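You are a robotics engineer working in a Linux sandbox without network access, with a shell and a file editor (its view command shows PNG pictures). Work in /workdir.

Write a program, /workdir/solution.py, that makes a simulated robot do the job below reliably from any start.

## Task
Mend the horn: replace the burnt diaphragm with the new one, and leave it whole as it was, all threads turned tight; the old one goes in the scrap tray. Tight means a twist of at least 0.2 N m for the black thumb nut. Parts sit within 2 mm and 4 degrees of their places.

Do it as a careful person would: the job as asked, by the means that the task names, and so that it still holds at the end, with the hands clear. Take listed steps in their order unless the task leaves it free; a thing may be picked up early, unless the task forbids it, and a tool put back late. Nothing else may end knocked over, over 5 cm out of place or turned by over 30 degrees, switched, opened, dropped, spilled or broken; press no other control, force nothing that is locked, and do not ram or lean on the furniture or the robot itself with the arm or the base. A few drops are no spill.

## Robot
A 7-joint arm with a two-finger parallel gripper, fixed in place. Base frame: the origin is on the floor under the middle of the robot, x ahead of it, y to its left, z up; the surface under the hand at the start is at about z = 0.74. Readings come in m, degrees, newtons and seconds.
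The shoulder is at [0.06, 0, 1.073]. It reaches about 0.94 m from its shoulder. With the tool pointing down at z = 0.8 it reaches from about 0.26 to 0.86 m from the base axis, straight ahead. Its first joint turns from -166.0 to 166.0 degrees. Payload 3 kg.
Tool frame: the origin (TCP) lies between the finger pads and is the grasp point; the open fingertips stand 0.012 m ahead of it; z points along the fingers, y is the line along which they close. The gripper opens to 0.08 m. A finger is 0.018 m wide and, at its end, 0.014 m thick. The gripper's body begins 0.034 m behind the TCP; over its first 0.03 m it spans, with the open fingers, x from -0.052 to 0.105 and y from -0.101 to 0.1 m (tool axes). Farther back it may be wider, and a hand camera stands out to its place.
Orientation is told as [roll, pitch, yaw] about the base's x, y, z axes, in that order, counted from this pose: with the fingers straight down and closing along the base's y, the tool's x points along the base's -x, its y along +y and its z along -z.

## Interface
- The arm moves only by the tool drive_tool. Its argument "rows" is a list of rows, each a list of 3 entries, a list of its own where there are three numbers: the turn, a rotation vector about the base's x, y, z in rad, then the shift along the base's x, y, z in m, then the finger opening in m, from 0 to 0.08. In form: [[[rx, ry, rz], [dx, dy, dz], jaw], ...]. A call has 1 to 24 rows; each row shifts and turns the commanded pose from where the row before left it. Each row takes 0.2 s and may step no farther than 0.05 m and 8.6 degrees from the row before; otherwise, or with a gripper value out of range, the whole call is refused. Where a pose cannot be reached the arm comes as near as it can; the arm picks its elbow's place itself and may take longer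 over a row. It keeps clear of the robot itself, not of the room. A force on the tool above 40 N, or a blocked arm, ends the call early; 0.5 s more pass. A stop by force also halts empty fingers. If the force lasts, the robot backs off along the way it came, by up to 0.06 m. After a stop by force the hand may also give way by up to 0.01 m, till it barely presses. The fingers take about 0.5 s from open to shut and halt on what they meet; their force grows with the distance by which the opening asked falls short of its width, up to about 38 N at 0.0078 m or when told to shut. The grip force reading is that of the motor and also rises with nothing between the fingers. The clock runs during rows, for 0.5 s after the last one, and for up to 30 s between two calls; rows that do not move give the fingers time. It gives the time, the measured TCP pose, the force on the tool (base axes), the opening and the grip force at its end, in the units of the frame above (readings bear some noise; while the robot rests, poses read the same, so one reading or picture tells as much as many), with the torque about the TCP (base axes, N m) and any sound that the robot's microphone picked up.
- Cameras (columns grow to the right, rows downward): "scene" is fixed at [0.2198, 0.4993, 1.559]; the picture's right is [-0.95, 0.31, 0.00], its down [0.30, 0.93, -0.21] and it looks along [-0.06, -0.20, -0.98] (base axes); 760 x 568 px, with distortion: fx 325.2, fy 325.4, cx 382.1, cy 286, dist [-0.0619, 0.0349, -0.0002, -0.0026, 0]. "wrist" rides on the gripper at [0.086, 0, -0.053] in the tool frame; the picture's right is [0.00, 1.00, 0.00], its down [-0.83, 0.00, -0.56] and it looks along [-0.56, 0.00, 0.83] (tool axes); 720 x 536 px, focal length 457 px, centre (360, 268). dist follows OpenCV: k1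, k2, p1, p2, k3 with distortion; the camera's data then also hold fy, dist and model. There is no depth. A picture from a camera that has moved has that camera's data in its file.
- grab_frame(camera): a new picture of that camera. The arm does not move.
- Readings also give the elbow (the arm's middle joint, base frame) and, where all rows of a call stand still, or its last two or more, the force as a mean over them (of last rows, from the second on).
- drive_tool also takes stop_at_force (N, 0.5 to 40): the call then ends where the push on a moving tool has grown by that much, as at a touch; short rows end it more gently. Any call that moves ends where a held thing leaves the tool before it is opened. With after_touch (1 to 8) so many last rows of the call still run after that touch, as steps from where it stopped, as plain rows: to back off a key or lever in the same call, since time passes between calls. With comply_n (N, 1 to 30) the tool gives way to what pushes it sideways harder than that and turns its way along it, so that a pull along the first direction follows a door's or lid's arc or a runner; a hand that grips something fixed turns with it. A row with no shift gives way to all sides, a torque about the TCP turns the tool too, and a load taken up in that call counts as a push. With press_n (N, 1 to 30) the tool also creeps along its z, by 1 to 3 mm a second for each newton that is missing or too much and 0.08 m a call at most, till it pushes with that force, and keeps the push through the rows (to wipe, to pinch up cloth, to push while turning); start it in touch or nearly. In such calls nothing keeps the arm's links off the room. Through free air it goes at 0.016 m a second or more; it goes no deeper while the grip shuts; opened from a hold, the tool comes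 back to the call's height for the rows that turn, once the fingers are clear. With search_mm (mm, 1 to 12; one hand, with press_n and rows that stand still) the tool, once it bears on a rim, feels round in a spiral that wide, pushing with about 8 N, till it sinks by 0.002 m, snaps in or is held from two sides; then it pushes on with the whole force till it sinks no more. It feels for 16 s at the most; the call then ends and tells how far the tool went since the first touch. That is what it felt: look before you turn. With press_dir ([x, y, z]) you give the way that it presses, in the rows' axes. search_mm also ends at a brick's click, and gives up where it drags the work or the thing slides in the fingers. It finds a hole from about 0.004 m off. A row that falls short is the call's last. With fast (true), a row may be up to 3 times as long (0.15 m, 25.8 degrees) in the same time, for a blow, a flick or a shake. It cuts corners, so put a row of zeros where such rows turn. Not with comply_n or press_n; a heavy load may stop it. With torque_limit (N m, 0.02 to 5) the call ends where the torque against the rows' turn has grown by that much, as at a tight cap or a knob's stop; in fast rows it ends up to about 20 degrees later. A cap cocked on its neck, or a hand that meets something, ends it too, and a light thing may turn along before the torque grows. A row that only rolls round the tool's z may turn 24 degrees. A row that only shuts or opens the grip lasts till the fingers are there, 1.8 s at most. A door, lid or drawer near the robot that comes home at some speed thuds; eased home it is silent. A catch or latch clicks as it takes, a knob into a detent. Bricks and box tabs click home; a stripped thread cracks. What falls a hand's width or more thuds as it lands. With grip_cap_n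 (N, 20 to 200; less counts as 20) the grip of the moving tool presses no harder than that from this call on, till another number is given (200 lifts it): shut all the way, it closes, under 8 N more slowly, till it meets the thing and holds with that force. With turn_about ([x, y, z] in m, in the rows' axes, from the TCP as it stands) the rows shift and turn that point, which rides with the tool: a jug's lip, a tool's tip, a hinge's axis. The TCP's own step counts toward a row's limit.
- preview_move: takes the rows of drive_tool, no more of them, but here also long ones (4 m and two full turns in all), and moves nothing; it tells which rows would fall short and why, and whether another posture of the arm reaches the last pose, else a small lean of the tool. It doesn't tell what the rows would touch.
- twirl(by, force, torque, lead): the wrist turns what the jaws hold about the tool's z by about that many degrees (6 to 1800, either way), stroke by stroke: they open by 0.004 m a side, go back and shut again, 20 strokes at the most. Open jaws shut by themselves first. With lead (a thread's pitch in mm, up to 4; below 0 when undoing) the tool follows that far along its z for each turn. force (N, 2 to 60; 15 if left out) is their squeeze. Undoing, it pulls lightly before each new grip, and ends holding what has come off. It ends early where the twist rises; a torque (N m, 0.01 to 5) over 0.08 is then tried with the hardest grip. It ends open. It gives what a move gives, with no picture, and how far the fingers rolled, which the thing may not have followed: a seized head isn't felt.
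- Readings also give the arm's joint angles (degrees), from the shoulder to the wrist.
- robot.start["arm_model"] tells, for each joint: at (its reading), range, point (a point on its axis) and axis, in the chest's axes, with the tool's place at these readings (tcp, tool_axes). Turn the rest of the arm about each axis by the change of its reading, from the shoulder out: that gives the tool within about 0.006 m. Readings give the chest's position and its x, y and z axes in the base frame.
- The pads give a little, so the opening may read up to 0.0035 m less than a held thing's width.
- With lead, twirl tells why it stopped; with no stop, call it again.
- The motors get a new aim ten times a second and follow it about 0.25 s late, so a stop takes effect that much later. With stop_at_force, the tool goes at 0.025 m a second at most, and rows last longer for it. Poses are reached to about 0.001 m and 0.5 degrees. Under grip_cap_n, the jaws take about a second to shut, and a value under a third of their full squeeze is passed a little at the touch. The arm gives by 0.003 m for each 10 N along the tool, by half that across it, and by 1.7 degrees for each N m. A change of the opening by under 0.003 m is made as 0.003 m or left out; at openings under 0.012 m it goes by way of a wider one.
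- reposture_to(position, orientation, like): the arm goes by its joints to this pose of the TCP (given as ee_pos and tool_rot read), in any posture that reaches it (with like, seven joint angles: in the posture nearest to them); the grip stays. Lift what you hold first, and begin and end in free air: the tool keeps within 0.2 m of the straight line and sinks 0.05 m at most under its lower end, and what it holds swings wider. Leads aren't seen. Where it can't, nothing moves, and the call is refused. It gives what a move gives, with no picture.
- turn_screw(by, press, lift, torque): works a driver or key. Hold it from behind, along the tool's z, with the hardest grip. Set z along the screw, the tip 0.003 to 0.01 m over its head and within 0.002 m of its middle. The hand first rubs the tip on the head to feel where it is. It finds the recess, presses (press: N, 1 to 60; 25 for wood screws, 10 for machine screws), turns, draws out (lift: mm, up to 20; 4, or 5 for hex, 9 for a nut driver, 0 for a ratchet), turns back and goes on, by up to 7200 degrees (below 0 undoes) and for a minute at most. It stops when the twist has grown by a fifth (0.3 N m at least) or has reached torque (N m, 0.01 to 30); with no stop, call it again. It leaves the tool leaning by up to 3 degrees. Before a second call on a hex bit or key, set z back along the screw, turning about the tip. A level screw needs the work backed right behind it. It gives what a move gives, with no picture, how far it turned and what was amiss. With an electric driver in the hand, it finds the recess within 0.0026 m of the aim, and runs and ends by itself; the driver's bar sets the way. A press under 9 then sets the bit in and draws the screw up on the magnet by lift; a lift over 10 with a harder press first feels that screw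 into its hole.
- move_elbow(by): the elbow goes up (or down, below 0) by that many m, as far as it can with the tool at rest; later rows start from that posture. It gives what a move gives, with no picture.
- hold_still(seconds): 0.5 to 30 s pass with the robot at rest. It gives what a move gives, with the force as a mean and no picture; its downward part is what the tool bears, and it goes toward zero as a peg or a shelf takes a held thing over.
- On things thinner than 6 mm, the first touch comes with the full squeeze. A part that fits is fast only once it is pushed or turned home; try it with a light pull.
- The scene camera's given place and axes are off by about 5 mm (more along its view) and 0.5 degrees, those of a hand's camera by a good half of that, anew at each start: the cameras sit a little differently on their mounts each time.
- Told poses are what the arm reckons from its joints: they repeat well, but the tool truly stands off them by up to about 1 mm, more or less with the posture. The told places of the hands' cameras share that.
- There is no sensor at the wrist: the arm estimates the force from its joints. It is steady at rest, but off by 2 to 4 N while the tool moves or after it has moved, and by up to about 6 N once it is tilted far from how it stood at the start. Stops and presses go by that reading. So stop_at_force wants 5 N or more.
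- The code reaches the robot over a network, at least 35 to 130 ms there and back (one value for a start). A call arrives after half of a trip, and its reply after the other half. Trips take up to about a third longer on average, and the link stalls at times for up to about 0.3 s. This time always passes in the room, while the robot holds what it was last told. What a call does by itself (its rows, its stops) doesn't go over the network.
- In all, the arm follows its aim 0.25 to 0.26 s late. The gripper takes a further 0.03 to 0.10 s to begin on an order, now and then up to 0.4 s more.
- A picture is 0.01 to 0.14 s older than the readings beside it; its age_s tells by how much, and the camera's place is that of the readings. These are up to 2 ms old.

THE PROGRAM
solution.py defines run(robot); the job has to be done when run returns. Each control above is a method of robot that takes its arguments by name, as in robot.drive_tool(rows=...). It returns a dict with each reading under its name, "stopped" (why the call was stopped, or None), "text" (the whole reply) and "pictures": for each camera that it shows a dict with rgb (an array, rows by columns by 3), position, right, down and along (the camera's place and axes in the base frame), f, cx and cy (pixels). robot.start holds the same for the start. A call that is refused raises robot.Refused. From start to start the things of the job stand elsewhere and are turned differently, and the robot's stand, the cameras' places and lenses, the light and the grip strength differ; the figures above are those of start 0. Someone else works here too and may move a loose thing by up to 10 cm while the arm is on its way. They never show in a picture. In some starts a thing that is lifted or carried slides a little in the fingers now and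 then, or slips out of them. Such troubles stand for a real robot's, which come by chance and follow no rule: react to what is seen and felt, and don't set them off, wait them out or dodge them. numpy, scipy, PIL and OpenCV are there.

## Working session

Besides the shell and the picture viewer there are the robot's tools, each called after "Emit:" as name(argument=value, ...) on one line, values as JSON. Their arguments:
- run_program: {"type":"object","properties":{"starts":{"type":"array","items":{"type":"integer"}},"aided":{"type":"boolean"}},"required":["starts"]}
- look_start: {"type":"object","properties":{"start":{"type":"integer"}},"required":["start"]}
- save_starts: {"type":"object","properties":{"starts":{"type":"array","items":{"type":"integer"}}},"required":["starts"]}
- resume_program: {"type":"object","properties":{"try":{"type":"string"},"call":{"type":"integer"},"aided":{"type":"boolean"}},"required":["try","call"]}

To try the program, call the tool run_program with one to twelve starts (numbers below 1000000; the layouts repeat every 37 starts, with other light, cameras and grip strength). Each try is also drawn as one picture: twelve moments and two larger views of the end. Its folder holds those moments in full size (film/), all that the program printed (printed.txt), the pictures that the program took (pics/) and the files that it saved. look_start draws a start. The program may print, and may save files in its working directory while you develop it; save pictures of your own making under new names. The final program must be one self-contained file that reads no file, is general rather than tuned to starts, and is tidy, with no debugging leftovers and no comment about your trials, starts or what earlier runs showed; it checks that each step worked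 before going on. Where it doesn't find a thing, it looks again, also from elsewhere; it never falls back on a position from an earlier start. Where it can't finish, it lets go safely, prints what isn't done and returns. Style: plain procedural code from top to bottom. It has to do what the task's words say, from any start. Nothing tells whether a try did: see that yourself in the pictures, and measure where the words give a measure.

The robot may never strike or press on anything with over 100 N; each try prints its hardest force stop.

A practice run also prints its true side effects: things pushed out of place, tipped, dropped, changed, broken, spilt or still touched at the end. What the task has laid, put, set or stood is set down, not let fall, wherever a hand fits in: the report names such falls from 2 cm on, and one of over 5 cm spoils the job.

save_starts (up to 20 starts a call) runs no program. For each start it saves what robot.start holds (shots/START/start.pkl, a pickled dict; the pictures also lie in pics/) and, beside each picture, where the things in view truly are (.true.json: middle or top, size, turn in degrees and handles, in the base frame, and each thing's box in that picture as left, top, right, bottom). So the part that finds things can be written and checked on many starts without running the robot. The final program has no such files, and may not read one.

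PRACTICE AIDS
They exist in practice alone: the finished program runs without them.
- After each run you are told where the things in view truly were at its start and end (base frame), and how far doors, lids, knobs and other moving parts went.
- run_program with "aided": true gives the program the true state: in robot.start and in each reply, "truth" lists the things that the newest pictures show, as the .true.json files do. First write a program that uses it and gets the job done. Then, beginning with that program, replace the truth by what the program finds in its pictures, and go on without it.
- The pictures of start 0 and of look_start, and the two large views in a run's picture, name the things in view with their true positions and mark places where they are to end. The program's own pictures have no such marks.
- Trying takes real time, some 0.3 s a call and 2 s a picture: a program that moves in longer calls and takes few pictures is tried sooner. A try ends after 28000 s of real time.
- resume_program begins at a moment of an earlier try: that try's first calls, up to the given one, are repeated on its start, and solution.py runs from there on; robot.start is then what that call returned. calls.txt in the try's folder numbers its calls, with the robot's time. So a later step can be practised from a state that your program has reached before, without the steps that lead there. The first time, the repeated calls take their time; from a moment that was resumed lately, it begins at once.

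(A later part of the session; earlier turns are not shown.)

View /workdir/view/a.png

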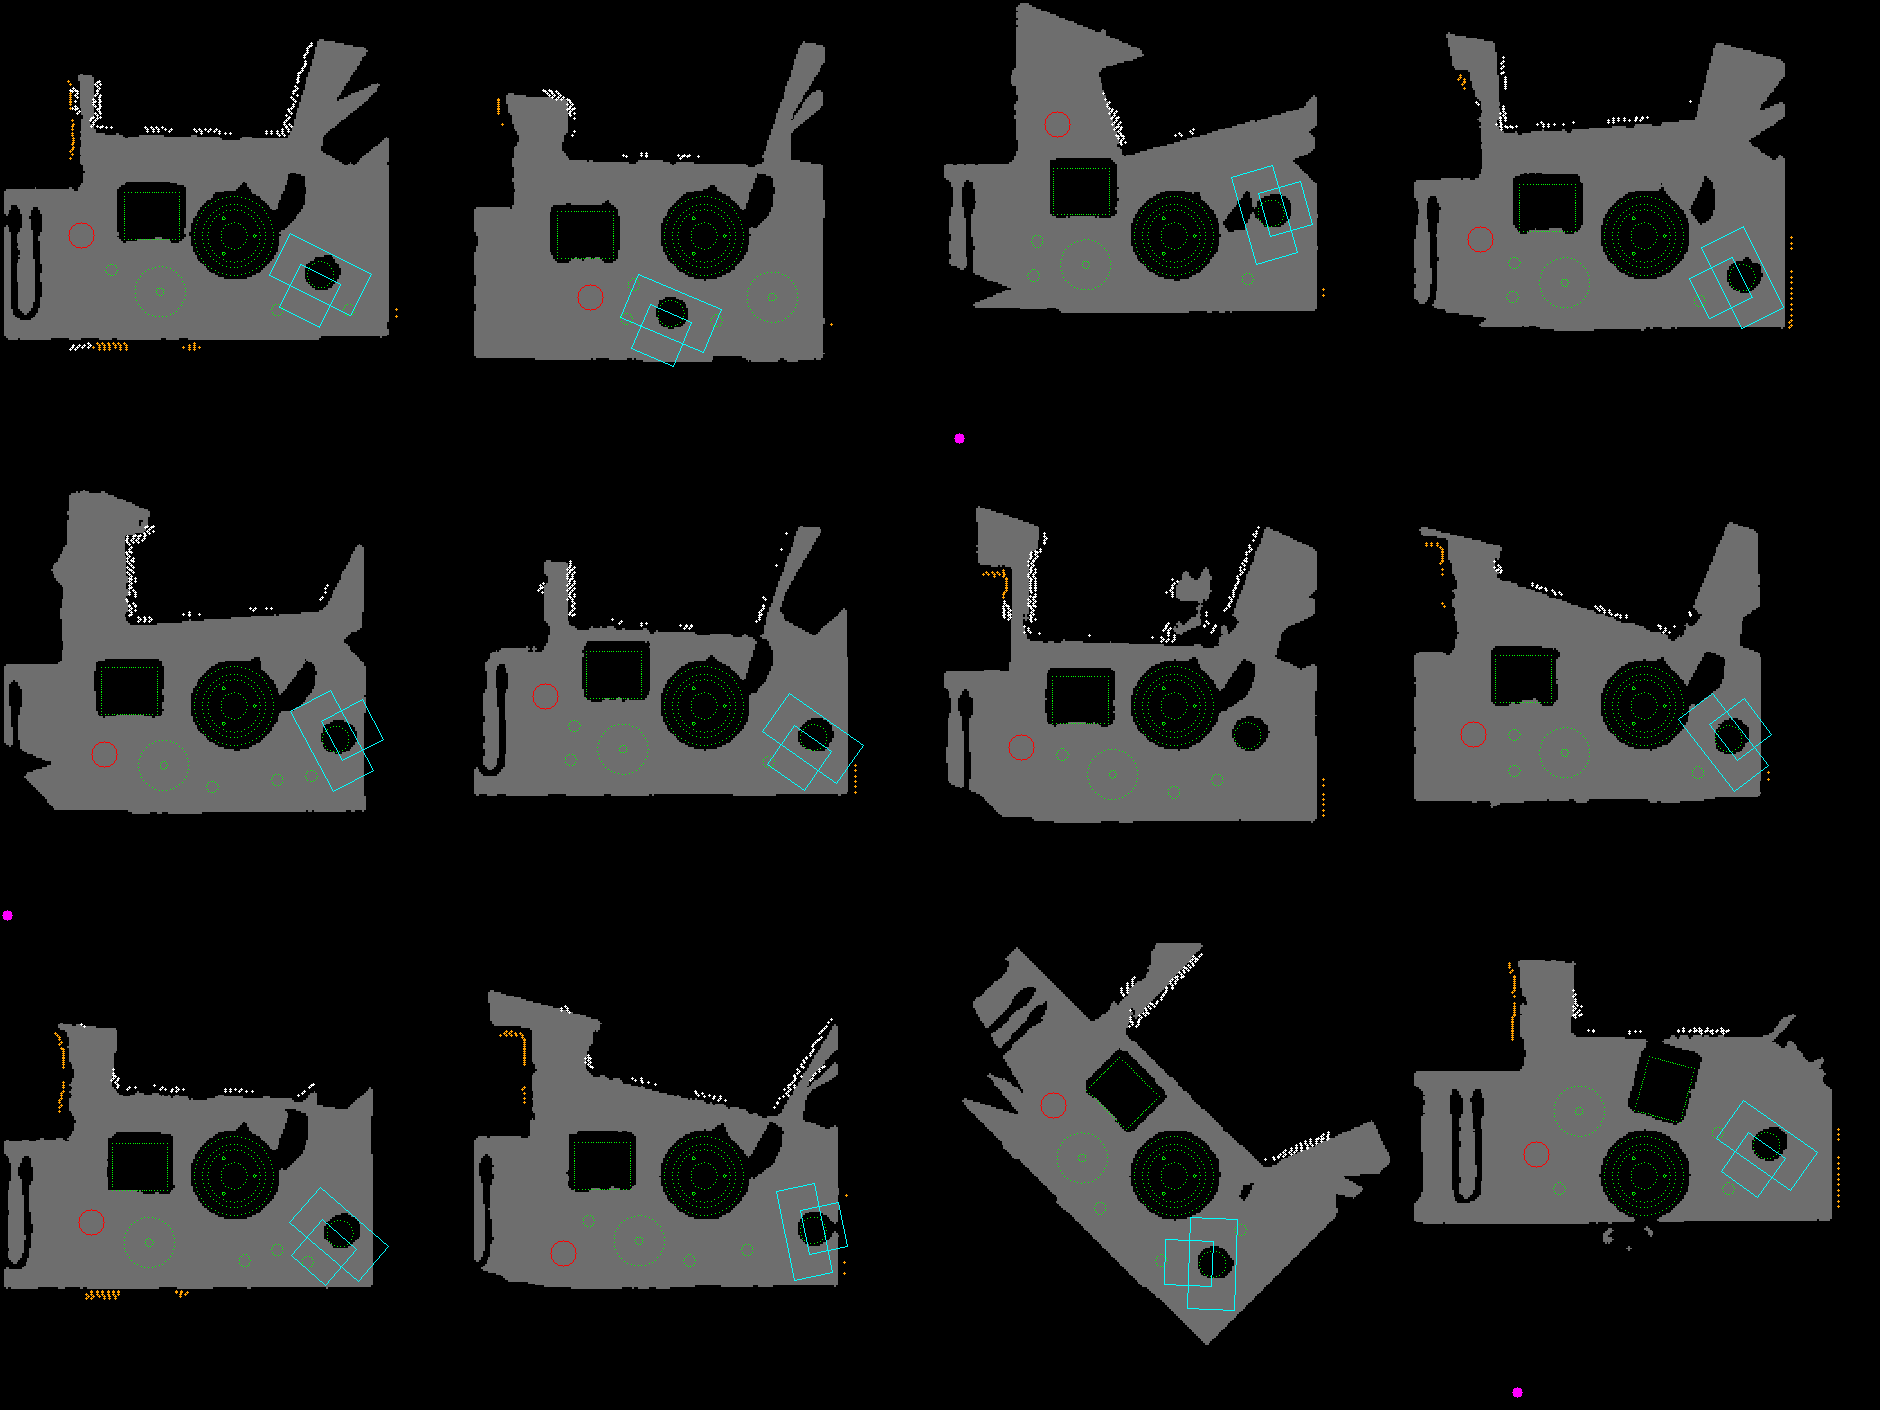

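```bash
cd /workdir && ls runs/014_start15/film; python3 - <<'E'
import cv2,glob,numpy as np
F=sorted(glob.glob('runs/014_start15/film/*.png'))
print([cv2.imread(f).shape for f in F])
E
```

```text
00_0s.png
01_0s.png
02_6s.png
03_6s.png
04_15s.png
05_15s.png
06_21s.png
07_21s.png
08_27s.png
09_27s.png
10_30s.png
11_30s.png
[(400, 640, 3), (400, 640, 3), (400, 640, 3), (400, 640, 3), (400, 640, 3), (400, 640, 3), (400, 640, 3), (400, 640, 3), (400, 640, 3), (400, 640, 3), (400, 640, 3), (400, 640, 3)]
```

View /workdir/runs/014_start15/film.png

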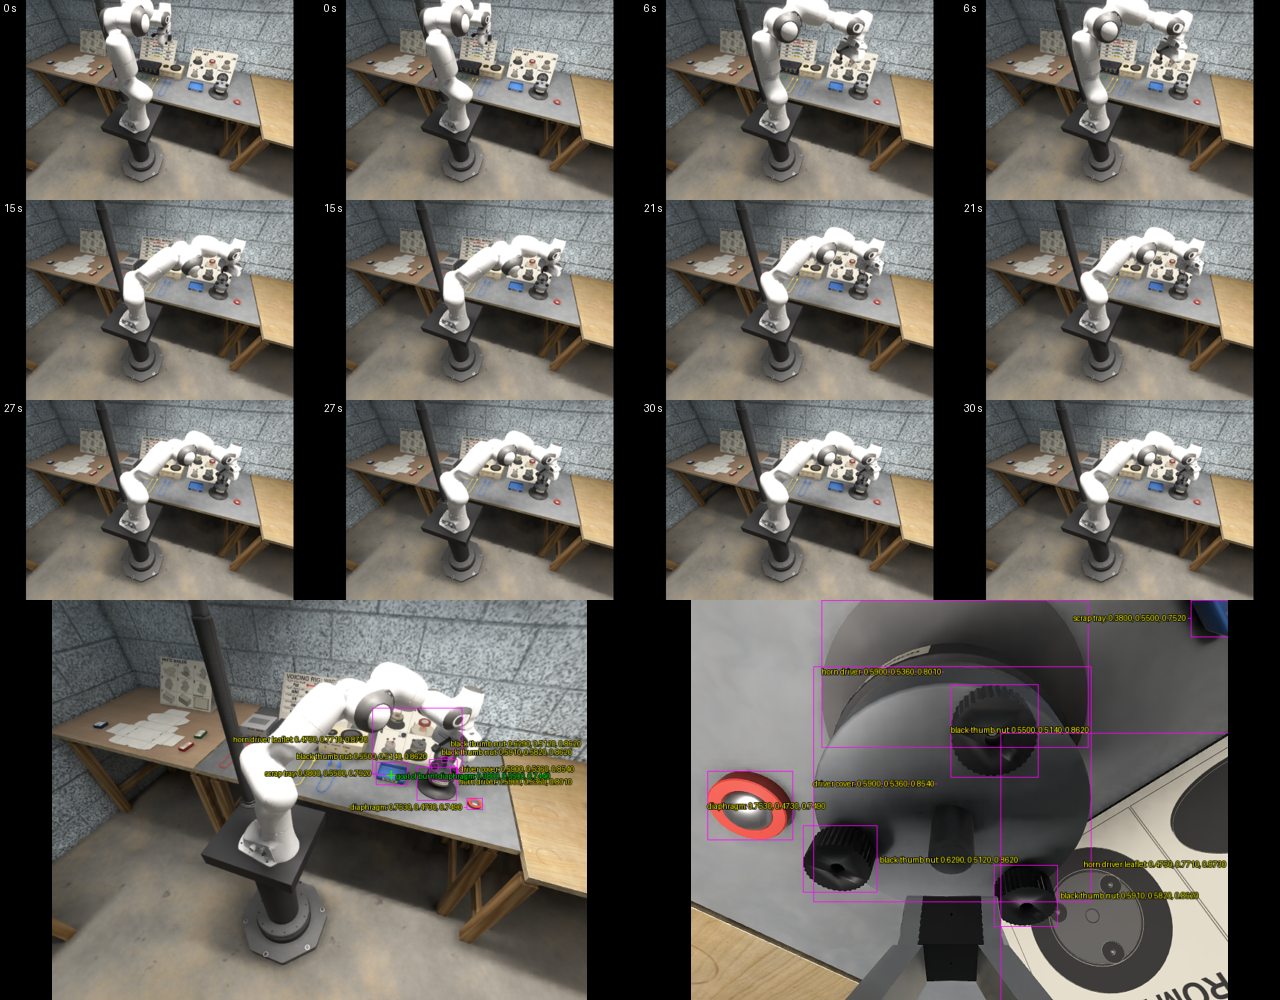

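```bash
cd /workdir; ls; ls src dev runs; cat src/build.sh; cat src/1_head.py src/dbg.py src/2_motion.py
```

```text
__pycache__
body.py
dev
lib0.py
mont.py
ortho.py
pics
runs
shots
solution.py
src
start0
tab.py
tab.txt
tab2.py
view
dev:
common.py
eng.py
g1.py
g2.py
t1.py
t2.py
t3.py

runs:
002_start1
004_start11
005_start11
006_start11
007_start11
008_start0
008_start20
008_start22
008_start3
008_start32
008_start8
009_start11
010_start11
011_start11
012_start11
013_start0
013_start11
013_start22
013_start4
014_start1
014_start10
014_start12
014_start15
014_start2
014_start22
014_start24
014_start28
014_start32
014_start35
014_start5
014_start7

src:
1_head.py
2_motion.py
3_vision.py
4_scene.py
5_parts.py
6_main.py
build.sh
dbg.py
survey_test.py
cd /workdir/src; cat 1_head.py dbg.py 2_motion.py 3_vision.py 4_scene.py 5_parts.py 6_main.py > ../solution.py; python3 -m py_compile ../solution.py
"""Mend the horn driver.

Undo the three thumb nuts, lift the cover, put the burnt diaphragm in the scrap tray, seat the new
one, put the cover back and turn the nuts tight. Parts are found by fitting their outlines to
pictures. Lengths are in m, angles in rad.
"""
from types import SimpleNamespace

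import cv2
import numpy as np
from scipy import ndimage
from scipy.spatial.transform import Rotation

# ---------------------------------------------------------------- the robot and the parts

DEG = np.pi / 180
UP = np.array([0.0, 0.0, 1.0])
DOWN = np.diag([-1.0, 1.0, -1.0])       # tool axes with the fingers straight down
SHOULDER = np.array([0.06, 0.0, 1.073])
CAMERA = np.array([0.086, 0.0, -0.053])  # wrist camera and its line of sight, tool frame
SIGHT = np.array([-0.5633, 0.0, 0.8263])
FINGERTIP = 0.012
NO_LEAN = np.zeros(3)
TRAVEL = 0.185                           # the TCP's height over the bench that clears the horn

# A shape is a list of upright cylinders (x, y, radius, bottom, top, edges that show), measured
# from the middle of the part's underside. Edges: b bottom rim, t top rim, s sides.
STUDS = [(0.046 * np.cos(a), 0.046 * np.sin(a)) for a in np.array([0, 120, 240]) * DEG]
PLATE, COVER_TOP, STUD_TOP, PEG_TOP = 0.092, 0.114, 0.123, 0.136
BODY = [(0, 0, 0.088, 0, 0.0047, "t"), (0, 0, 0.057, 0.05, 0.086, "")]
PLATE_RIM = [(0, 0, 0.0555, 0.086, PLATE, "t")]
BOSS = [(0, 0, 0.0184, PLATE, 0.0981, "bts")]
NUT = [(0, 0, 0.01277, 0.0052, 0.016, "bts"), (0, 0, 0.0028, 0.016, 0.016, "t")]
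RING = [(0, 0, 0.029, 0, 0.0113, "bts"), (0, 0, 0.019, 0.012, 0.012, "t")]
COVER = [(0, 0, 0.0558, 0, 0.0214, "bts"), (0, 0, 0.0084, 0.022, 0.0429, "bts")]
HOLES = [(x, y, 0.0037, 0.022, 0.022, "t") for x, y in STUDS]
TRAY_SIZE, TRAY_RIM, TRAY_FLOOR = (0.13, 0.11), 0.025, 0.004
THREAD_PITCH = 0.001

S = SimpleNamespace()                    # what is known of the robot and the bench


class Part(SimpleNamespace):
    """A loose part; two parts are never the same, however alike."""
    __eq__ = object.__eq__


class Trouble(Exception):
    """A step did not work; it may be tried again."""


def new_part(name, shape, width, height, grip, opening, seat):
    """A loose part; grip is the TCP's height over its underside, seat its place on the horn."""
    return Part(name=name, shape=shape, width=width, height=height, grip=grip,
                           opening=opening, seat=np.array(seat), radius=shape[0][2],
                           pos=None, rot=np.eye(3), spot=None, mounted=True)


# ---------------------------------------------------------------- geometry

def turn(vector):
    return Rotation.from_rotvec(vector).as_matrix()


def swing(a, b):
    """The shortest rotation vector that takes the unit vector a to b."""
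    axis = np.cross(a, b)
    size = np.linalg.norm(axis)
    return axis * np.arctan2(size, a @ b) / size if size > 1e-9 else np.zeros(3)


def wrap(angle, period=2 * np.pi):
    return (angle + period / 2) % period - period / 2


def heading(angle):
    return np.array([np.cos(angle), np.sin(angle), 0.0])


def azimuth(vector):
    return np.arctan2(vector[1], vector[0])


def bearing(point):
    return azimuth(point - SHOULDER)


def apart(a, b):
    """The level distance between points."""
    return np.linalg.norm((a - b)[..., :2], axis=-1)


def at_height(point, z):
    return np.array([point[0], point[1], z])


def tool_axes(yaw, lean):
    """The tool, turned about the upright by yaw and then leant by a level rotation vector."""
    return turn(lean) @ turn(yaw * UP) @ DOWN


def pitched(yaw, pitch):
    """The lean about the line along which the fingers close."""
    return pitch * heading(yaw + 90 * DEG)


def spare_reach(pos, axes):
    """How much farther the arm could stretch with the tool in this pose."""
    arm = pos - 0.207 * axes[:, 2] - SHOULDER
    along = arm @ axes[:, 2]
    across = np.linalg.norm(arm - along * axes[:, 2])
    return 0.719 - np.hypot(along, across - 0.088)


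import pickle
LOG=open('log.txt','w')
def note(*a):
    out=[]
    for v in a:
        if isinstance(v,dict) and 'ee_pos' in v:
            snd=[l for l in v['text'].split('\n') if 'sound' in l or 'heard' in l]
            out.append('t%.1f p%s r%s F%s T%s w%.4f g%.0f J%s %s %s'%(v['time'],v['ee_pos'],v['tool_rot'],v['contact_force'],v['ft_torque'],v['gripper_width'],v['finger_force'],[int(j) for j in v['joint angles']],v['stopped'] or '',snd or ''))
        elif isinstance(v,np.ndarray): out.append(str(np.round(v,4).tolist()))
        elif isinstance(v,float): out.append('%.4g'%v)
        else: out.append(str(v))
    line=' '.join(out); LOG.write(line+'\n'); LOG.flush()
    if not line.startswith(' '): print(line[:200])
def hook(robot):
    grab=robot.grab_frame; cnt=[0]; last={}; PICS=[]
    def g(camera):
        r=grab(camera=camera); cnt[0]+=1
        note("    PIC",cnt[0],'w',S.width,'held',S.held and S.held.name)
        T=[t for t in r.get('truth',[]) if 'centre' in t and t['name'] in ('horn driver','driver cover','black thumb nut','diaphragm','burnt diaphragm','scrap tray')]
        if T: note('      truth',' '.join('%s%s y%d t%d;'%(t['name'].split()[-1 if 'horn' not in t['name'] and 'burnt' not in t['name'] else 0][:4],t['centre'],t['yaw'],t['tilt']) for t in T))
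        PICS.append(dict(cam=S.camera,width=S.width,held=S.held and (S.held.name,S.held_pos,S.held_rot),truth=T,horn=(getattr(S,'horn_pos',None),getattr(S,'horn_rot',None)),mounted=[p.mounted for p in S.parts],pos=[p.pos for p in S.parts],bench=S.bench))
        pickle.dump(PICS,open('pics.pkl','wb'))
        return r
    class W:
        def __getattr__(s,k): return g if k=='grab_frame' else getattr(robot,k)
    S.robot=W()
# ---------------------------------------------------------------- moving

def take_reading(reading):
    S.reading = reading
    S.pos, S.width = np.array(reading["ee_pos"]), reading["gripper_width"]
    S.axes = Rotation.from_euler("xyz", reading["tool_rot"], degrees=True).as_matrix() @ DOWN
    S.lean = swing(-UP, S.axes[:, 2])
    rough_yaw = bearing(S.pos) - reading["joint angles"][6] * DEG
    S.yaw = rough_yaw + wrap(azimuth(-turn(-S.lean) @ S.axes[:, 0]) - rough_yaw)
    if S.held is not None and S.width < 0.4 * S.held.width:
        part, S.held = S.held, None
        part.pos = at_height(S.pos, S.bench)
        raise Trouble(f"the {part.name} slipped out of the fingers")
    return reading


def row(rotation=(0, 0, 0), shift=(0, 0, 0), jaw=None):
    return [[float(v) for v in rotation], [float(v) for v in shift], float(S.jaw if jaw is None else jaw)]


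def drive(rows, **options):
    """Run rows; returns why they were stopped, or None."""
    for first in range(0, len(rows), 24):
        batch = rows[first:first + 24]
        reading = S.robot.drive_tool(rows=batch, **options)
        note("   drive", len(batch), options, reading)
        S.jaw = batch[-1][2]
        take_reading(reading)
        if reading["stopped"]:
            return reading["stopped"]
    return None


def path_to(pos, yaw, lean, step):
    """Rows from the present pose to another; they swing round the robot, not across it."""
    start, end = S.pos - SHOULDER, pos - SHOULDER
    sweep = wrap(azimuth(end) - azimuth(start))
    radii = np.hypot(*start[:2]), np.hypot(*end[:2])
    length = np.linalg.norm([sweep * max(radii), radii[1] - radii[0], end[2] - start[2]])
    angle = np.hypot(yaw - S.yaw, np.linalg.norm(lean - S.lean))
    count = int(max(length / step, angle / (7.5 * DEG))) + 1
    poses = [(np.interp(t, (0, 1), radii) * heading(azimuth(start) + t * sweep)
              + t * (end[2] - start[2]) * UP,
              tool_axes(S.yaw + t * (yaw - S.yaw), S.lean + t * (lean - S.lean)))
             for t in np.linspace(0, 1, count + 1)]
    return [row(Rotation.from_matrix(b[1] @ a[1].T).as_rotvec(), b[0] - a[0]) for a, b in zip(poses, poses[1:])]


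def move(pos, yaw=None, lean=None, jaw=None):
    """A move through free air."""
    yaw, lean = S.yaw if yaw is None else yaw, S.lean if lean is None else lean
    S.jaw = S.jaw if jaw is None else jaw
    stopped = drive(path_to(pos, yaw, lean, 0.04 if S.held is None else 0.03) + [row()])
    if np.linalg.norm(S.pos - pos) > 0.006:
        raise Trouble(f"the arm fell short: {stopped}")


def line_up(pos, yaw, lean):
    """A move that is corrected until the measured pose agrees."""
    move(pos, yaw, lean)
    for _ in range(4):
        if apart(S.pos, pos) < 0.0004 and np.hypot(yaw - S.yaw, np.linalg.norm(lean - S.lean)) < 0.5 * DEG:
            break
        move(S.pos + 0.6 * (pos - S.pos), S.yaw + 0.6 * (yaw - S.yaw), S.lean + 0.6 * (lean - S.lean))


def feel_to(pos, force=6):
    """A slow straight move that ends at a touch; tells whether it did."""
    count = int(np.linalg.norm(pos - S.pos) / 0.004) + 1
    return bool(drive([row(shift=(pos - S.pos) / count)] * count, stop_at_force=force))


def set_jaw(opening):
    drive([row(jaw=opening)] * 2)


def raise_elbow():
    """Turning the wrist lets the elbow drift sideways; bring it back up."""
    if abs(S.reading["joint angles"][2]) > 25:
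        take_reading(S.robot.move_elbow(by=0.3))
        note("   elbow", S.reading)


def lean_to_reach(pos):
    """The least outward lean with which the tool reaches pos."""
    for angle in np.arange(0, 40, 0.25) * DEG:
        lean = pitched(bearing(pos), -angle)
        if spare_reach(pos, tool_axes(0, lean)) > 0.008:
            break
    return lean


def travel(pos, yaw, lean=NO_LEAN, jaw=None):
    """Go to a pose by way of a height that clears the horn."""
    if apart(S.pos, pos) > 0.02 or abs(yaw - S.yaw) > 20 * DEG:
        level = S.bench + TRAVEL
        if S.pos[2] < level - 0.005:
            move(at_height(S.pos, level))
        if pos[2] < level - 0.005:
            move(at_height(pos, level), yaw, lean, jaw)
    move(pos, yaw, lean, jaw)


def look_at(point, distance, yaw, pitch=0.0):
    """A wrist picture with point in its middle, or as near to that as the arm reaches."""
    lean = pitched(yaw, pitch)
    axes = tool_axes(yaw, lean)
    pos = point - axes @ (CAMERA + distance * SIGHT)
    while spare_reach(pos, axes) < 0.015 and apart(pos, SHOULDER) > 0.3:
        pos = pos - 0.005 * heading(bearing(pos))
    travel(pos, yaw, lean)
    return wrist_view()
```

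```bash
cd /workdir; cat src/3_vision.py src/4_scene.py
```

```text
# ---------------------------------------------------------------- seeing

def make_view(picture):
    """A camera model with the picture's colours and edges."""
    left, _, right = np.linalg.svd(np.array([picture[k] for k in ("right", "down", "along")]).T)
    log = np.log(picture["rgb"].astype(np.float32) + 12)
    smooth = cv2.GaussianBlur(log, (0, 0), 1.0)
    return SimpleNamespace(
        eye=np.array(picture["position"], float), axes=left @ right, dist=picture.get("dist"),
        focal=np.array([picture["f"], picture.get("fy", picture["f"])]),
        centre=np.array([picture["cx"], picture["cy"]]) - 0.5, log=log,
        dx=cv2.Sobel(smooth, -1, 1, 0, scale=1 / 8), dy=cv2.Sobel(smooth, -1, 0, 1, scale=1 / 8),
        clear=np.ones(log.shape[:2], np.uint8))


def corrected(view, error):
    """The view with its camera shifted and turned by six small numbers, in its own axes."""
    return SimpleNamespace(**{**vars(view), "eye": view.eye + view.axes @ error[:3],
                              "axes": view.axes @ turn(error[3:])})


def project(view, points):
    q = (points - view.eye) @ view.axes
    flat = q[..., :2] / np.maximum(q[..., 2:], 1e-3)
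    if view.dist is not None:
        k1, k2, p1, p2, k3 = view.dist
        x, y = np.moveaxis(np.clip(flat, -1.6, 1.6), -1, 0)
        r2 = x * x + y * y
        gain = 1 + r2 * (k1 + r2 * (k2 + r2 * k3))
        flat = np.stack([x * gain + 2 * p1 * x * y + p2 * (r2 + 2 * x * x),
                         y * gain + p1 * (r2 + 2 * y * y) + 2 * p2 * x * y], -1)
    return np.clip(flat * view.focal + view.centre, -5000, 5000)


def sample(image, pixels):
    """The image's values at a list or a grid of pixels; zero outside of it."""
    if pixels.ndim == 2:
        return sample(image, pixels[None])[0]
    return cv2.remap(image, pixels.astype(np.float32), None, cv2.INTER_LINEAR)


def hidden_by(view, solids):
    """The view with what lies behind these convex sets of points masked out."""
    clear = view.clear.copy()
    for points in solids:
        cv2.fillConvexPoly(clear, cv2.convexHull(project(view, points).astype(np.int32)), 0)
    return SimpleNamespace(**{**vars(view), "clear": clear})


def rim(radius, z, count=32):
    a = np.linspace(0, 2 * np.pi, count, endpoint=False)
    return np.stack([radius * np.cos(a), radius * np.sin(a), np.full(count, z)], 1)


def wrist_view():
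    """A new picture from the hand, with the fingers masked out."""
    view = corrected(make_view(S.robot.grab_frame(camera="wrist")["pictures"]["wrist"]), S.camera)
    half = S.width / 2
    pad = [(half - 0.001, 0.014), (half + 0.016, 0.014), (half + 0.018, -0.011), (half - 0.001, -0.011)]
    link = [(half + 0.002, -0.008), (half + 0.018, -0.004), (half + 0.04, -0.034), (half + 0.012, -0.034)]
    fingers = [np.array([(x, side * y, z) for x in (-0.011, 0.011) for y, z in piece])
               for side in (-1, 1) for piece in (pad, link)]
    return hidden_by(view, [S.pos + points @ S.axes.T for points in fingers])


def past_held(view):
    """The view with the part in the hand masked out."""
    if S.held is None:
        return view
    pos, rot = S.pos + S.axes @ S.held_pos, S.axes @ S.held_rot
    radius, bottom, top = S.held.shape[0][2:5]
    points = np.vstack([rim(radius + 0.002, bottom - 0.002), rim(radius + 0.002, top + 0.002)])
    return hidden_by(view, [pos + points @ rot.T])


def outline(shape, eye):
    """The points on a shape's edges that show from eye, with their tangents."""
    points, tangents = [], []
    for x, y, radius, bottom, top, edges in shape:
        for z in [z for edge, z in (("b", bottom), ("t", top)) if edge in edges]:
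            ring = rim(radius, z, max(24, int(radius / 0.0003)))
            points.append(ring + [x, y, 0])
            tangents.append(np.cross(UP, ring) / radius)
        away = np.hypot(eye[0] - x, eye[1] - y)
        if "s" in edges and away > 1.2 * radius:
            levels = np.arange(bottom + 0.0015, top - 0.001, 0.0015)
            for side in (-1, 1):
                angle = azimuth(eye - [x, y, 0]) + side * np.arccos(radius / away)
                points.append([x, y, 0] + radius * heading(angle) + levels[:, None] * UP)
                tangents.append(np.tile(UP, (len(levels), 1)))
    points, tangents = np.vstack(points), np.vstack(tangents)
    ray = eye - points
    shows = np.ones(len(points), bool)
    for x, y, radius, bottom, top, _ in shape:
        if top > bottom:
            ends = (np.array([[bottom + 2e-4], [top - 2e-4]]) - points[:, 2]) / (ray[:, 2] + 1e-9)
            first, last = np.clip(np.sort(ends, axis=0), 0, 1)
            off = points[:, :2] - [x, y]
            t = np.clip(-(off * ray[:, :2]).sum(1) / (ray[:, :2] ** 2).sum(1), first, last)
            miss = np.linalg.norm(off + t[:, None] * ray[:, :2], axis=1)
            shows &= (last <= first) | (miss > radius - 2e-4)
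    return points[shows], tangents[shows]


def nearest_edges(view, pixels, normals, reach):
    """For each pixel, the best edge within reach along its normal, and how clear that edge is."""
    steps = np.arange(-reach - 1, reach + 1.01, 0.5)
    line = pixels[:, None] + steps[:, None] * normals[:, None]
    dx, dy = sample(view.dx, line), sample(view.dy, line)
    nx, ny = normals[:, None, :1], normals[:, None, 1:]
    across, along = ((dx * nx + dy * ny) ** 2).mean(2), ((dy * nx - dx * ny) ** 2).mean(2)
    clarity = np.maximum(across - along, 0) / (across + along + 0.02 ** 2)
    power = np.sqrt(across)
    peak = (power[:, 2:-2] >= power[:, 1:-3]) & (power[:, 2:-2] >= power[:, 3:-1])
    merit = peak * (clarity * power ** 0.3 * np.exp(-0.5 * (steps / reach) ** 2))[:, 2:-2]
    i, j = np.arange(len(pixels)), merit.argmax(1) + 2
    before, top, after = power[i, j - 2], power[i, j], power[i, j + 2]
    fine = np.clip(0.5 * (after - before) / np.maximum(2 * top - before - after, 1e-6), -0.5, 0.5)
    return pixels + (steps[j] + fine)[:, None] * normals, clarity[i, j] * (merit.max(1) > 0)


def fit(views, shape, pos, rot, give, camera_give=0.0, pivot=0.0, reach=10):
    """Fit a shape's outline to pictures, starting from a pose.

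    give tells how far the pose may be off: three shifts and three turns, in the shape's axes,
    about the point pivot over its underside. The score is the share of the outline that was seen.
    """
    give = np.concatenate([give, np.broadcast_to(camera_give, 6)])
    free = np.flatnonzero(give)

    def placed(x):
        new_rot = rot @ turn(x[3:6])
        return pos + rot @ (x[:3] + pivot * UP) - pivot * new_rot[:, 2], new_rot

    def misses(x, matches):
        p, r = placed(x)
        return np.concatenate([((project(corrected(view, x[6:]), p + points @ r.T) - edges) * normals).sum(1)
                               for view, points, normals, edges, _ in matches])

    x = np.zeros(12)
    for span in (reach, 0.6 * reach, 0.4 * reach, 3, 2, 2):
        span = max(2, round(span))
        p, r = placed(x)
        matches = []
        for view in views:
            moved = corrected(view, x[6:])
            points, tangents = outline(shape, (moved.eye - p) @ r)
            pixels = project(moved, p + points @ r.T)
            step = project(moved, p + (points + 1e-4 * tangents) @ r.T) - pixels
            normals = step[:, ::-1] * [1, -1] / (np.linalg.norm(step, axis=1)[:, None] + 1e-9)
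            seen = sample(view.clear, pixels) > 0
            if seen.sum() >= 20:
                matches.append((view, points[seen], normals[seen],
                                *nearest_edges(moved, pixels[seen], normals[seen], span)))
        if not matches:
            return SimpleNamespace(pos=pos, rot=rot, camera=np.zeros(6), score=0.0, count=0)
        clarity = np.concatenate([match[4] for match in matches])
        miss = misses(x, matches)
        slopes = np.stack([misses(x + 1e-3 * give * (np.arange(12) == i), matches) - miss for i in free], 1) / 1e-3
        change = np.zeros(len(free))
        for _ in range(6):
            weight = 0.3 * clarity / (1 + ((miss + slopes @ change) / (0.3 * span)) ** 2)
            change = np.linalg.solve(slopes.T @ (weight[:, None] * slopes) + np.eye(len(free)),
                                     -slopes.T @ (weight * miss) - x[free] / give[free])
        x[free] += change * give[free]
    p, r = placed(x)
    score = np.mean(clarity * (np.abs(misses(x, matches)) < 1.5))
    return SimpleNamespace(pos=p, rot=r, camera=x[6:], score=float(score), count=len(clarity))


def level_grid(centre, span, cell):
    """A square of points round centre, at its height; rows run along y, columns along x."""
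    steps = np.arange(-round(span / cell), round(span / cell) + 1) * cell
    x, y = np.meshgrid(steps, steps)
    return centre + np.stack([x, y, 0 * x], -1)


def from_above(view, grid):
    """The picture's log colours at the grid's points, and where it shows them."""
    pixels = project(view, grid)
    return sample(view.log, pixels), sample(view.clear, pixels) > 0


def circle_votes(view, grid, cell, radius):
    """How well a level circle round each of the grid's points lies on edges."""
    colours, seen = from_above(view, grid)
    colours = cv2.GaussianBlur(colours, (0, 0), 0.7)
    seen = ndimage.binary_erosion(seen, iterations=3)
    dx, dy = cv2.Sobel(colours, -1, 1, 0, scale=1 / 8), cv2.Sobel(colours, -1, 0, 1, scale=1 / 8)
    weight = seen / ((dx * dx + dy * dy).mean(2) + 0.025 ** 2)
    x, y, _ = np.moveaxis(level_grid(np.zeros(3), radius + 3 * cell, cell), -1, 0)
    ring = np.exp(-0.5 * ((np.hypot(x, y) - radius) / (0.7 * cell)) ** 2)
    ring, angle = ring / ring.sum(), 2 * np.arctan2(y, x)
    return (cv2.filter2D((dx * dx - dy * dy).mean(2) * weight, -1, ring * np.cos(angle))
            + cv2.filter2D((2 * dx * dy).mean(2) * weight, -1, ring * np.sin(angle)))


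def peaks(votes, gap, count):
    """The indices of the highest local maxima, best first."""
    found = np.argwhere((votes == ndimage.maximum_filter(votes, 2 * gap + 1)) & (votes > 0))
    return sorted(map(tuple, found), key=lambda index: -votes[index])[:count]


def likely_poses(views, shape, centre, span, cell, count):
    """Upright poses round centre where the shape's top rims lie on edges, best first."""
    grid = level_grid(centre, span, cell)
    rims = [(x, y, radius, top) for x, y, radius, _, top, edges in shape if "t" in edges and radius > 2 * cell]
    votes = {(radius, z): sum(circle_votes(view, grid + z * UP, cell, radius) for view in views)
             for radius, z in {r[2:] for r in rims}}
    yaws = np.arange(0, 120 if any(r[0] for r in rims) else 1, 4) * DEG
    best, best_yaw = np.zeros(grid.shape[:2]), np.zeros(grid.shape[:2])
    for yaw in yaws:
        total = 0
        for x, y, radius, z in rims:
            shift = np.round(turn(yaw * UP) @ [x, y, 0] / cell).astype(int)
            total = total + np.roll(votes[radius, z], (-shift[1], -shift[0]), (0, 1)) * radius ** 0.3
        best_yaw[total > best] = yaw
        best = np.maximum(best, total)
    return [(grid[i], turn(best_yaw[i] * UP)) for i in peaks(best, round(0.012 / cell), count)]


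def raised(shape, offset):
    return [(x + offset[0], y + offset[1], radius, bottom + offset[2], top + offset[2], edges)
            for x, y, radius, bottom, top, edges in shape]


# ---------------------------------------------------------------- the horn, the bench and the tray

def horn_shape():
    """The horn with what is mounted on it."""
    if S.cover.mounted:
        shape, stud_foot = BODY + raised([COVER[0][:5] + ("t",), COVER[1]], S.cover.seat), COVER_TOP
    else:
        middle = raised(RING, S.new.seat) if S.old.mounted or S.new.mounted else BOSS
        shape, stud_foot = BODY + PLATE_RIM + middle, PLATE
    for nut in S.nuts:
        stud = [(*nut.seat[:2], 0.003, stud_foot, STUD_TOP - 0.001, "ts")]
        shape = shape + (raised(NUT, nut.seat) if nut.mounted else stud)
    return shape


def seat_of(part):
    return S.horn_pos + S.horn_rot @ part.seat


def like_turn(rot, near):
    """Of the three like turns of a thing with three studs or holes, the one nearest to near."""
    return rot @ turn(120 * DEG * np.round(wrap(azimuth(near[:, 0]) - azimuth(rot[:, 0])) / (120 * DEG)) * UP)


def search_horn(views, centre, span, cell, give):
    shape = horn_shape()
    fits = [fit(views, shape, pos, rot, give, pivot=COVER_TOP)
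            for pos, rot in likely_poses(views, shape, centre, span, cell, 3)]
    return max([f for f in fits if f.score > 0.45 and f.count > 200], key=lambda f: f.score, default=None)


def see_horn(view):
    """Update the horn's pose from a close picture; if it has been moved, find it again."""
    give = [0.002, 0.002, 0.001, 0.2 * DEG, 0.2 * DEG, 2 * DEG]
    found = fit([past_held(view)], horn_shape(), S.horn_pos, S.horn_rot, give, pivot=COVER_TOP)
    note("  horn", found.score, found.count, (found.pos + COVER_TOP * found.rot[:, 2] - COVER_TOP * UP - S.horn_pos) * 1e3)
    moved = found.score < 0.45
    for side in (0, 50, -40):
        if found is not None and found.score >= 0.45:
            break
        view = look_at(S.horn_pos + 0.06 * UP, 0.36, bearing(S.horn_pos) + side * DEG)
        found = search_horn([past_held(view)], S.horn_pos, 0.15, 0.0015, give)
    if found is None:
        raise Trouble("the horn is not to be seen")
    S.horn_pos = at_height(found.pos + COVER_TOP * found.rot[:, 2], S.bench)
    S.horn_rot = like_turn(turn(azimuth(found.rot[:, 0]) * UP), S.horn_rot)
    if moved:
        raise Trouble("the horn had to be looked for again")


def overview(angle):
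    """A picture of the bench from high up, at this bearing."""
    travel(at_height(SHOULDER + 0.52 * heading(angle), S.bench + 0.39), angle, pitched(angle, 8 * DEG))
    return wrist_view()


def find_horn():
    """Look with the hand where the fixed camera suggests the horn, else all round."""
    scene = make_view(S.robot.start["pictures"]["scene"])
    guesses = likely_poses([scene], horn_shape(), at_height(SHOULDER, S.bench), 0.9, 0.003, 2)
    angles = [bearing(pos) for pos, _ in guesses] + [a * DEG for a in (50, 85, 15, -20, -55, -90)]
    for angle in angles:
        found = search_horn([overview(angle)], at_height(SHOULDER + 0.65 * heading(angle), S.bench),
                            0.35, 0.002, [0.005, 0.005, 0.01, 0, 0, 5 * DEG])
        if found is not None:
            S.horn_pos, S.horn_rot = at_height(found.pos, S.bench), found.rot
            return
    raise Trouble("the horn was not found")


def calibrate():
    """Look at the horn from four sides and touch its peg: that gives its pose, the bench's height
    and how the hand's camera sits on its mount. Returns the pictures."""
    views, terms, places = [], [], []
    for side in (180, 100, 20, -60):
        view = look_at(S.horn_pos + 0.125 * UP, 0.17, bearing(S.horn_pos) + side * DEG)
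        found = search_horn([view], S.horn_pos, 0.03, 0.0015, [0.01, 0.01, 0.01, 0, 0, 5 * DEG])
        note("  calibration view", found and found.score, found and found.pos)
        if found is not None:
            views.append(view)
            terms.append(np.hstack([np.eye(3)[:, :2], -view.axes]))
            places.append(found.pos)
            rot = found.rot
    if len(views) < 3:
        raise Trouble("the horn is not where it was seen")
    guess = np.linalg.lstsq(np.vstack(terms), np.concatenate(np.array(places) - S.bench * UP), rcond=None)[0]
    peg = at_height(guess, S.bench + PEG_TOP + FINGERTIP)
    travel(peg + 0.025 * UP, bearing(peg), jaw=0.0)
    if not feel_to(peg - 0.02 * UP) or abs(S.pos[2] - peg[2]) > 0.015:
        raise Trouble("the cover's peg was not felt")
    higher = S.pos[2] - peg[2]
    S.bench += higher
    move(S.pos + 0.03 * UP)
    rough = np.concatenate([guess[2:] + higher * views[0].axes[2], np.zeros(3)])
    views = [corrected(view, rough) for view in views]
    found = fit(views, horn_shape(), at_height(guess, S.bench), rot, [0.003, 0.003, 0, 0, 0, 2 * DEG],
                [0.003] * 3 + [0.4 * DEG] * 3)
    note("calibrated", found.score, found.pos, (rough + found.camera) * 1e3)
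    if found.score < 0.55:
        raise Trouble("the pictures of the horn do not agree")
    S.horn_pos, S.horn_rot, S.camera = found.pos, found.rot, S.camera + rough + found.camera
    return [corrected(view, found.camera) for view in views]


def past_horn(view):
    """The view with the horn and the part in the hand masked out."""
    flare = np.vstack([rim(0.092, 0), rim(0.06, 0.05)])
    body = np.vstack([rim(0.064, 0.02), rim(0.064, PEG_TOP)])
    return hidden_by(past_held(view), [S.horn_pos + flare, S.horn_pos + body])


def map_bench(views):
    """Mark where the bench is bare, and where paper or wood may stand up from it."""
    cell = 0.004
    grid = level_grid(S.horn_pos, 0.52, cell)
    ring = np.abs(apart(grid, S.horn_pos) - 0.13) < 0.035
    layers = []
    for view in views:
        colours, seen = from_above(past_horn(view), grid)
        red, green, blue = np.moveaxis(cv2.GaussianBlur(colours, (0, 0), 0.8), -1, 0)
        layers.append((np.stack([green, red - blue, green - (red + blue) / 2], -1),
                       ndimage.binary_erosion(seen, iterations=2)))
    usual = np.median(np.vstack([tones[seen & ring] for tones, seen in layers]), axis=0)
    bare, paper, wood = np.zeros((3, *ring.shape), bool)
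    for tones, seen in layers:
        light, warm, tint = np.moveaxis(tones - usual, -1, 0)
        plain = (np.abs(warm) < 0.055) & (np.abs(tint) < 0.04) & (np.hypot(*np.gradient(light)) < 0.06)
        labels, _ = ndimage.label(ndimage.binary_opening(seen & plain))
        bare |= np.isin(labels, labels[(ring | bare) & (labels > 0)])
        paper |= ndimage.binary_opening(seen & (light > 0.3) & (warm > 0.06) & (warm < 0.19), iterations=2)
        wood |= ndimage.binary_opening(seen & (light > 0.15) & (warm >= 0.19) & (tint > -0.04), iterations=2)
    S.grid, S.cell, S.bare = grid, cell, bare
    beside = ndimage.binary_dilation(bare, iterations=5) & ~bare
    S.paper, S.wood = grid[paper & ~wood & beside][::3], grid[wood & beside][::3]


def see_tray(view):
    """Update the tray's pose if the picture shows all of it."""
    grid = level_grid(at_height(S.horn_pos, S.bench), 0.5, 0.002)
    footprint = np.ones(grid.shape[:2], bool)
    for z in (0.0, TRAY_RIM):
        colours, seen = from_above(past_held(view), grid + z * UP)
        blue = ndimage.binary_opening(seen & (colours[..., 2] - colours[..., 0] > 0.45), iterations=2)
        labels, count = ndimage.label(blue)
        if count == 0:
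            return False
        cells = np.argwhere(labels == np.bincount(labels[blue]).argmax())[:, ::-1]
        footprint &= cv2.fillConvexPoly(np.zeros(blue.shape, np.uint8), cv2.convexHull(cells.astype(np.int32)), 1) > 0
    if footprint.sum() < 100:
        return False
    centre, sides, angle = cv2.minAreaRect(grid[footprint][:, :2].astype(np.float32))
    note("  tray", np.array(centre), np.array(sides), angle)
    if np.abs(np.sort(sides)[::-1] - TRAY_SIZE).max() > 0.012:
        return False
    S.tray_pos, S.tray_yaw = at_height(centre, S.bench), (angle + 90 * (sides[1] > sides[0])) * DEG
    return True


def find_tray():
    for distance, side in ((0.36, 0), (0.42, 40), (0.42, -40)) if S.tray_pos is not None else ():
        if see_tray(look_at(S.tray_pos, distance, bearing(S.tray_pos) + side * DEG, 10 * DEG)):
            return
    if not any(see_tray(overview(bearing(S.horn_pos) + side * DEG)) for side in (22, 0, 44, -22, -44)):
        raise Trouble("the scrap tray was not found")


def in_tray(point, margin=0.0):
    return S.tray_pos is not None and bool(np.all(
        np.abs(((point - S.tray_pos) @ turn(S.tray_yaw * UP))[:2]) < np.array(TRAY_SIZE) / 2 - margin))


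# ---------------------------------------------------------------- room for the hand

def loose_parts(but):
    return [p for p in S.parts if p is not but and p is not S.held and not p.mounted and p.pos is not None]


def walls(points, height, step):
    return np.vstack([points + z * UP for z in np.arange(height, 0, -step)])


def obstacles(part):
    """Points on the known things round about, but for this part."""
    horn = [(0, 0, 0.088, 0, 0.008), (0, 0, 0.07, 0, 0.02), (0, 0, 0.058, 0, PLATE)]
    horn += [(x, y, 0.003, PLATE, STUD_TOP) for x, y in STUDS]
    horn += [c[:5] for p in S.parts if p.mounted and p is not part for c in raised(p.shape, p.seat)]
    solids = [(S.horn_pos, S.horn_rot, c) for c in horn]
    solids += [(p.pos, p.rot, c[:5]) for p in loose_parts(part) for c in p.shape]
    points = [pos + walls(rim(radius, bottom, int(radius / 0.0015) + 6) + [x, y, 0], top - bottom, 0.01) @ rot.T
              for pos, rot, (x, y, radius, bottom, top) in solids if top > bottom]
    if S.tray_pos is not None:
        edge = rim(1, 0, 80)
        edge = edge / np.abs(edge).max(1, keepdims=True) * [TRAY_SIZE[0] / 2 - 0.003, TRAY_SIZE[1] / 2 - 0.003, 0]
        points.append(S.tray_pos + walls(edge, TRAY_RIM, 0.01) @ turn(S.tray_yaw * UP).T)
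    return np.vstack(points)


def hand_boxes(opening):
    """The hand as boxes (low corner, high corner) in the tool frame; the fingers come last."""
    half = opening / 2
    return np.array([[(-0.052, -0.101, -0.13), (0.052, 0.101, -0.034)],
                     [(0.0, -0.05, -0.11), (0.106, 0.05, -0.034)],
                     [(-0.09, -0.09, -0.33), (0.09, 0.09, -0.13)],
                     [(-0.011, half + 0.005, -0.034), (0.011, half + 0.03, -0.012)],
                     [(-0.011, -half - 0.03, -0.034), (0.011, -half - 0.005, -0.012)],
                     [(-0.009, half, -0.034), (0.009, half + 0.014, FINGERTIP)],
                     [(-0.009, -half - 0.014, -0.034), (0.009, -half, FINGERTIP)]])


def gaps(points, boxes):
    """Each box's distance from the nearest of the points; below zero if one is inside."""
    if len(points) == 0:
        return np.ones(len(boxes))
    out = np.maximum(boxes[:, None, 0] - points, points - boxes[:, None, 1])
    return (np.linalg.norm(np.maximum(out, 0), axis=2) + np.minimum(out.max(2), 0)).min(1)


def grip_height(part, pitch):
    return part.grip - FINGERTIP * (1 - np.cos(pitch)) + 0.009 * abs(np.sin(pitch))


def plan_hand(part, base, opening, pitches=(0,), like=None):
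    """The yaw and pitch with which the hand has most room at a part that stands at base."""
    boxes = hand_boxes(opening)
    corners = np.array([(x, y, z) for box in boxes[:3] for x in box[:, 0] for y in box[:, 1] for z in box[:, 2]])
    sets = [obstacles(part), walls(S.paper, 0.16, 0.03), walls(S.wood, 0.095, 0.03)]
    sets = [p[(apart(p, base) < 0.25) & (p[:, 2] > base[2] + 0.003)] for p in sets]
    like = bearing(base) + 10 * DEG if like is None else like
    best = (np.inf, None, None)
    for pitch in np.array(pitches) * DEG:
        for yaw in bearing(base) + np.arange(-80, 181, 10) * DEG:
            pos, axes = base + grip_height(part, pitch) * UP, tool_axes(yaw, pitched(yaw, pitch))
            cost = 0.02 * abs(pitch) / DEG + 0.3 * (pitch != 0) + 0.03 * abs(yaw - like)
            over_bench = (pos + corners @ axes.T)[:, 2].min() - S.bench
            if cost > best[0] or spare_reach(pos, axes) < 0.008 or over_bench < 0.006:
                continue
            known, paper, wood = (gaps((p - pos) @ axes, boxes) for p in sets)
            if known.min() > 0.001:
                cost += sum(weight * (np.maximum(1 - gap / 0.025, 0) ** 2).sum()
                            for weight, gap in ((1.0, known), (0.7, paper), (0.05, wood)))
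                best = min(best, (cost, yaw, pitch), key=lambda option: option[0])
    return None if best[1] is None else best[1:]


def free_spot(part):
    """A bare place on the bench for a part, with room for the hand and away from the edges."""
    bare = S.bare.copy()
    for other in S.parts:
        for place in (other.spot, other.pos if other in loose_parts(part) else None):
            if other is not part and place is not None:
                bare &= apart(S.grid, place) > other.radius
    room = ndimage.distance_transform_edt(bare) * S.cell - part.radius
    to_horn, to_robot = apart(S.grid, S.horn_pos), apart(S.grid, SHOULDER)
    merit = 3 * np.minimum(room, 0.05) + 2 * np.minimum(to_horn, 0.19) - 0.25 * to_horn
    merit[(room < 0.012) | (to_horn < 0.1 + part.radius) | (to_robot < 0.36) | (to_robot > 0.76)] = 0
    for tall in (S.paper, S.wood):
        for point in tall[::4]:
            merit[apart(S.grid, point) < 0.12] *= 0.9
    for index in peaks(merit, 3, 20):
        if plan_hand(part, at_height(S.grid[index], S.bench), part.opening) is not None:
            return at_height(S.grid[index], S.bench)
    raise Trouble(f"there is no free place for the {part.name}")
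```

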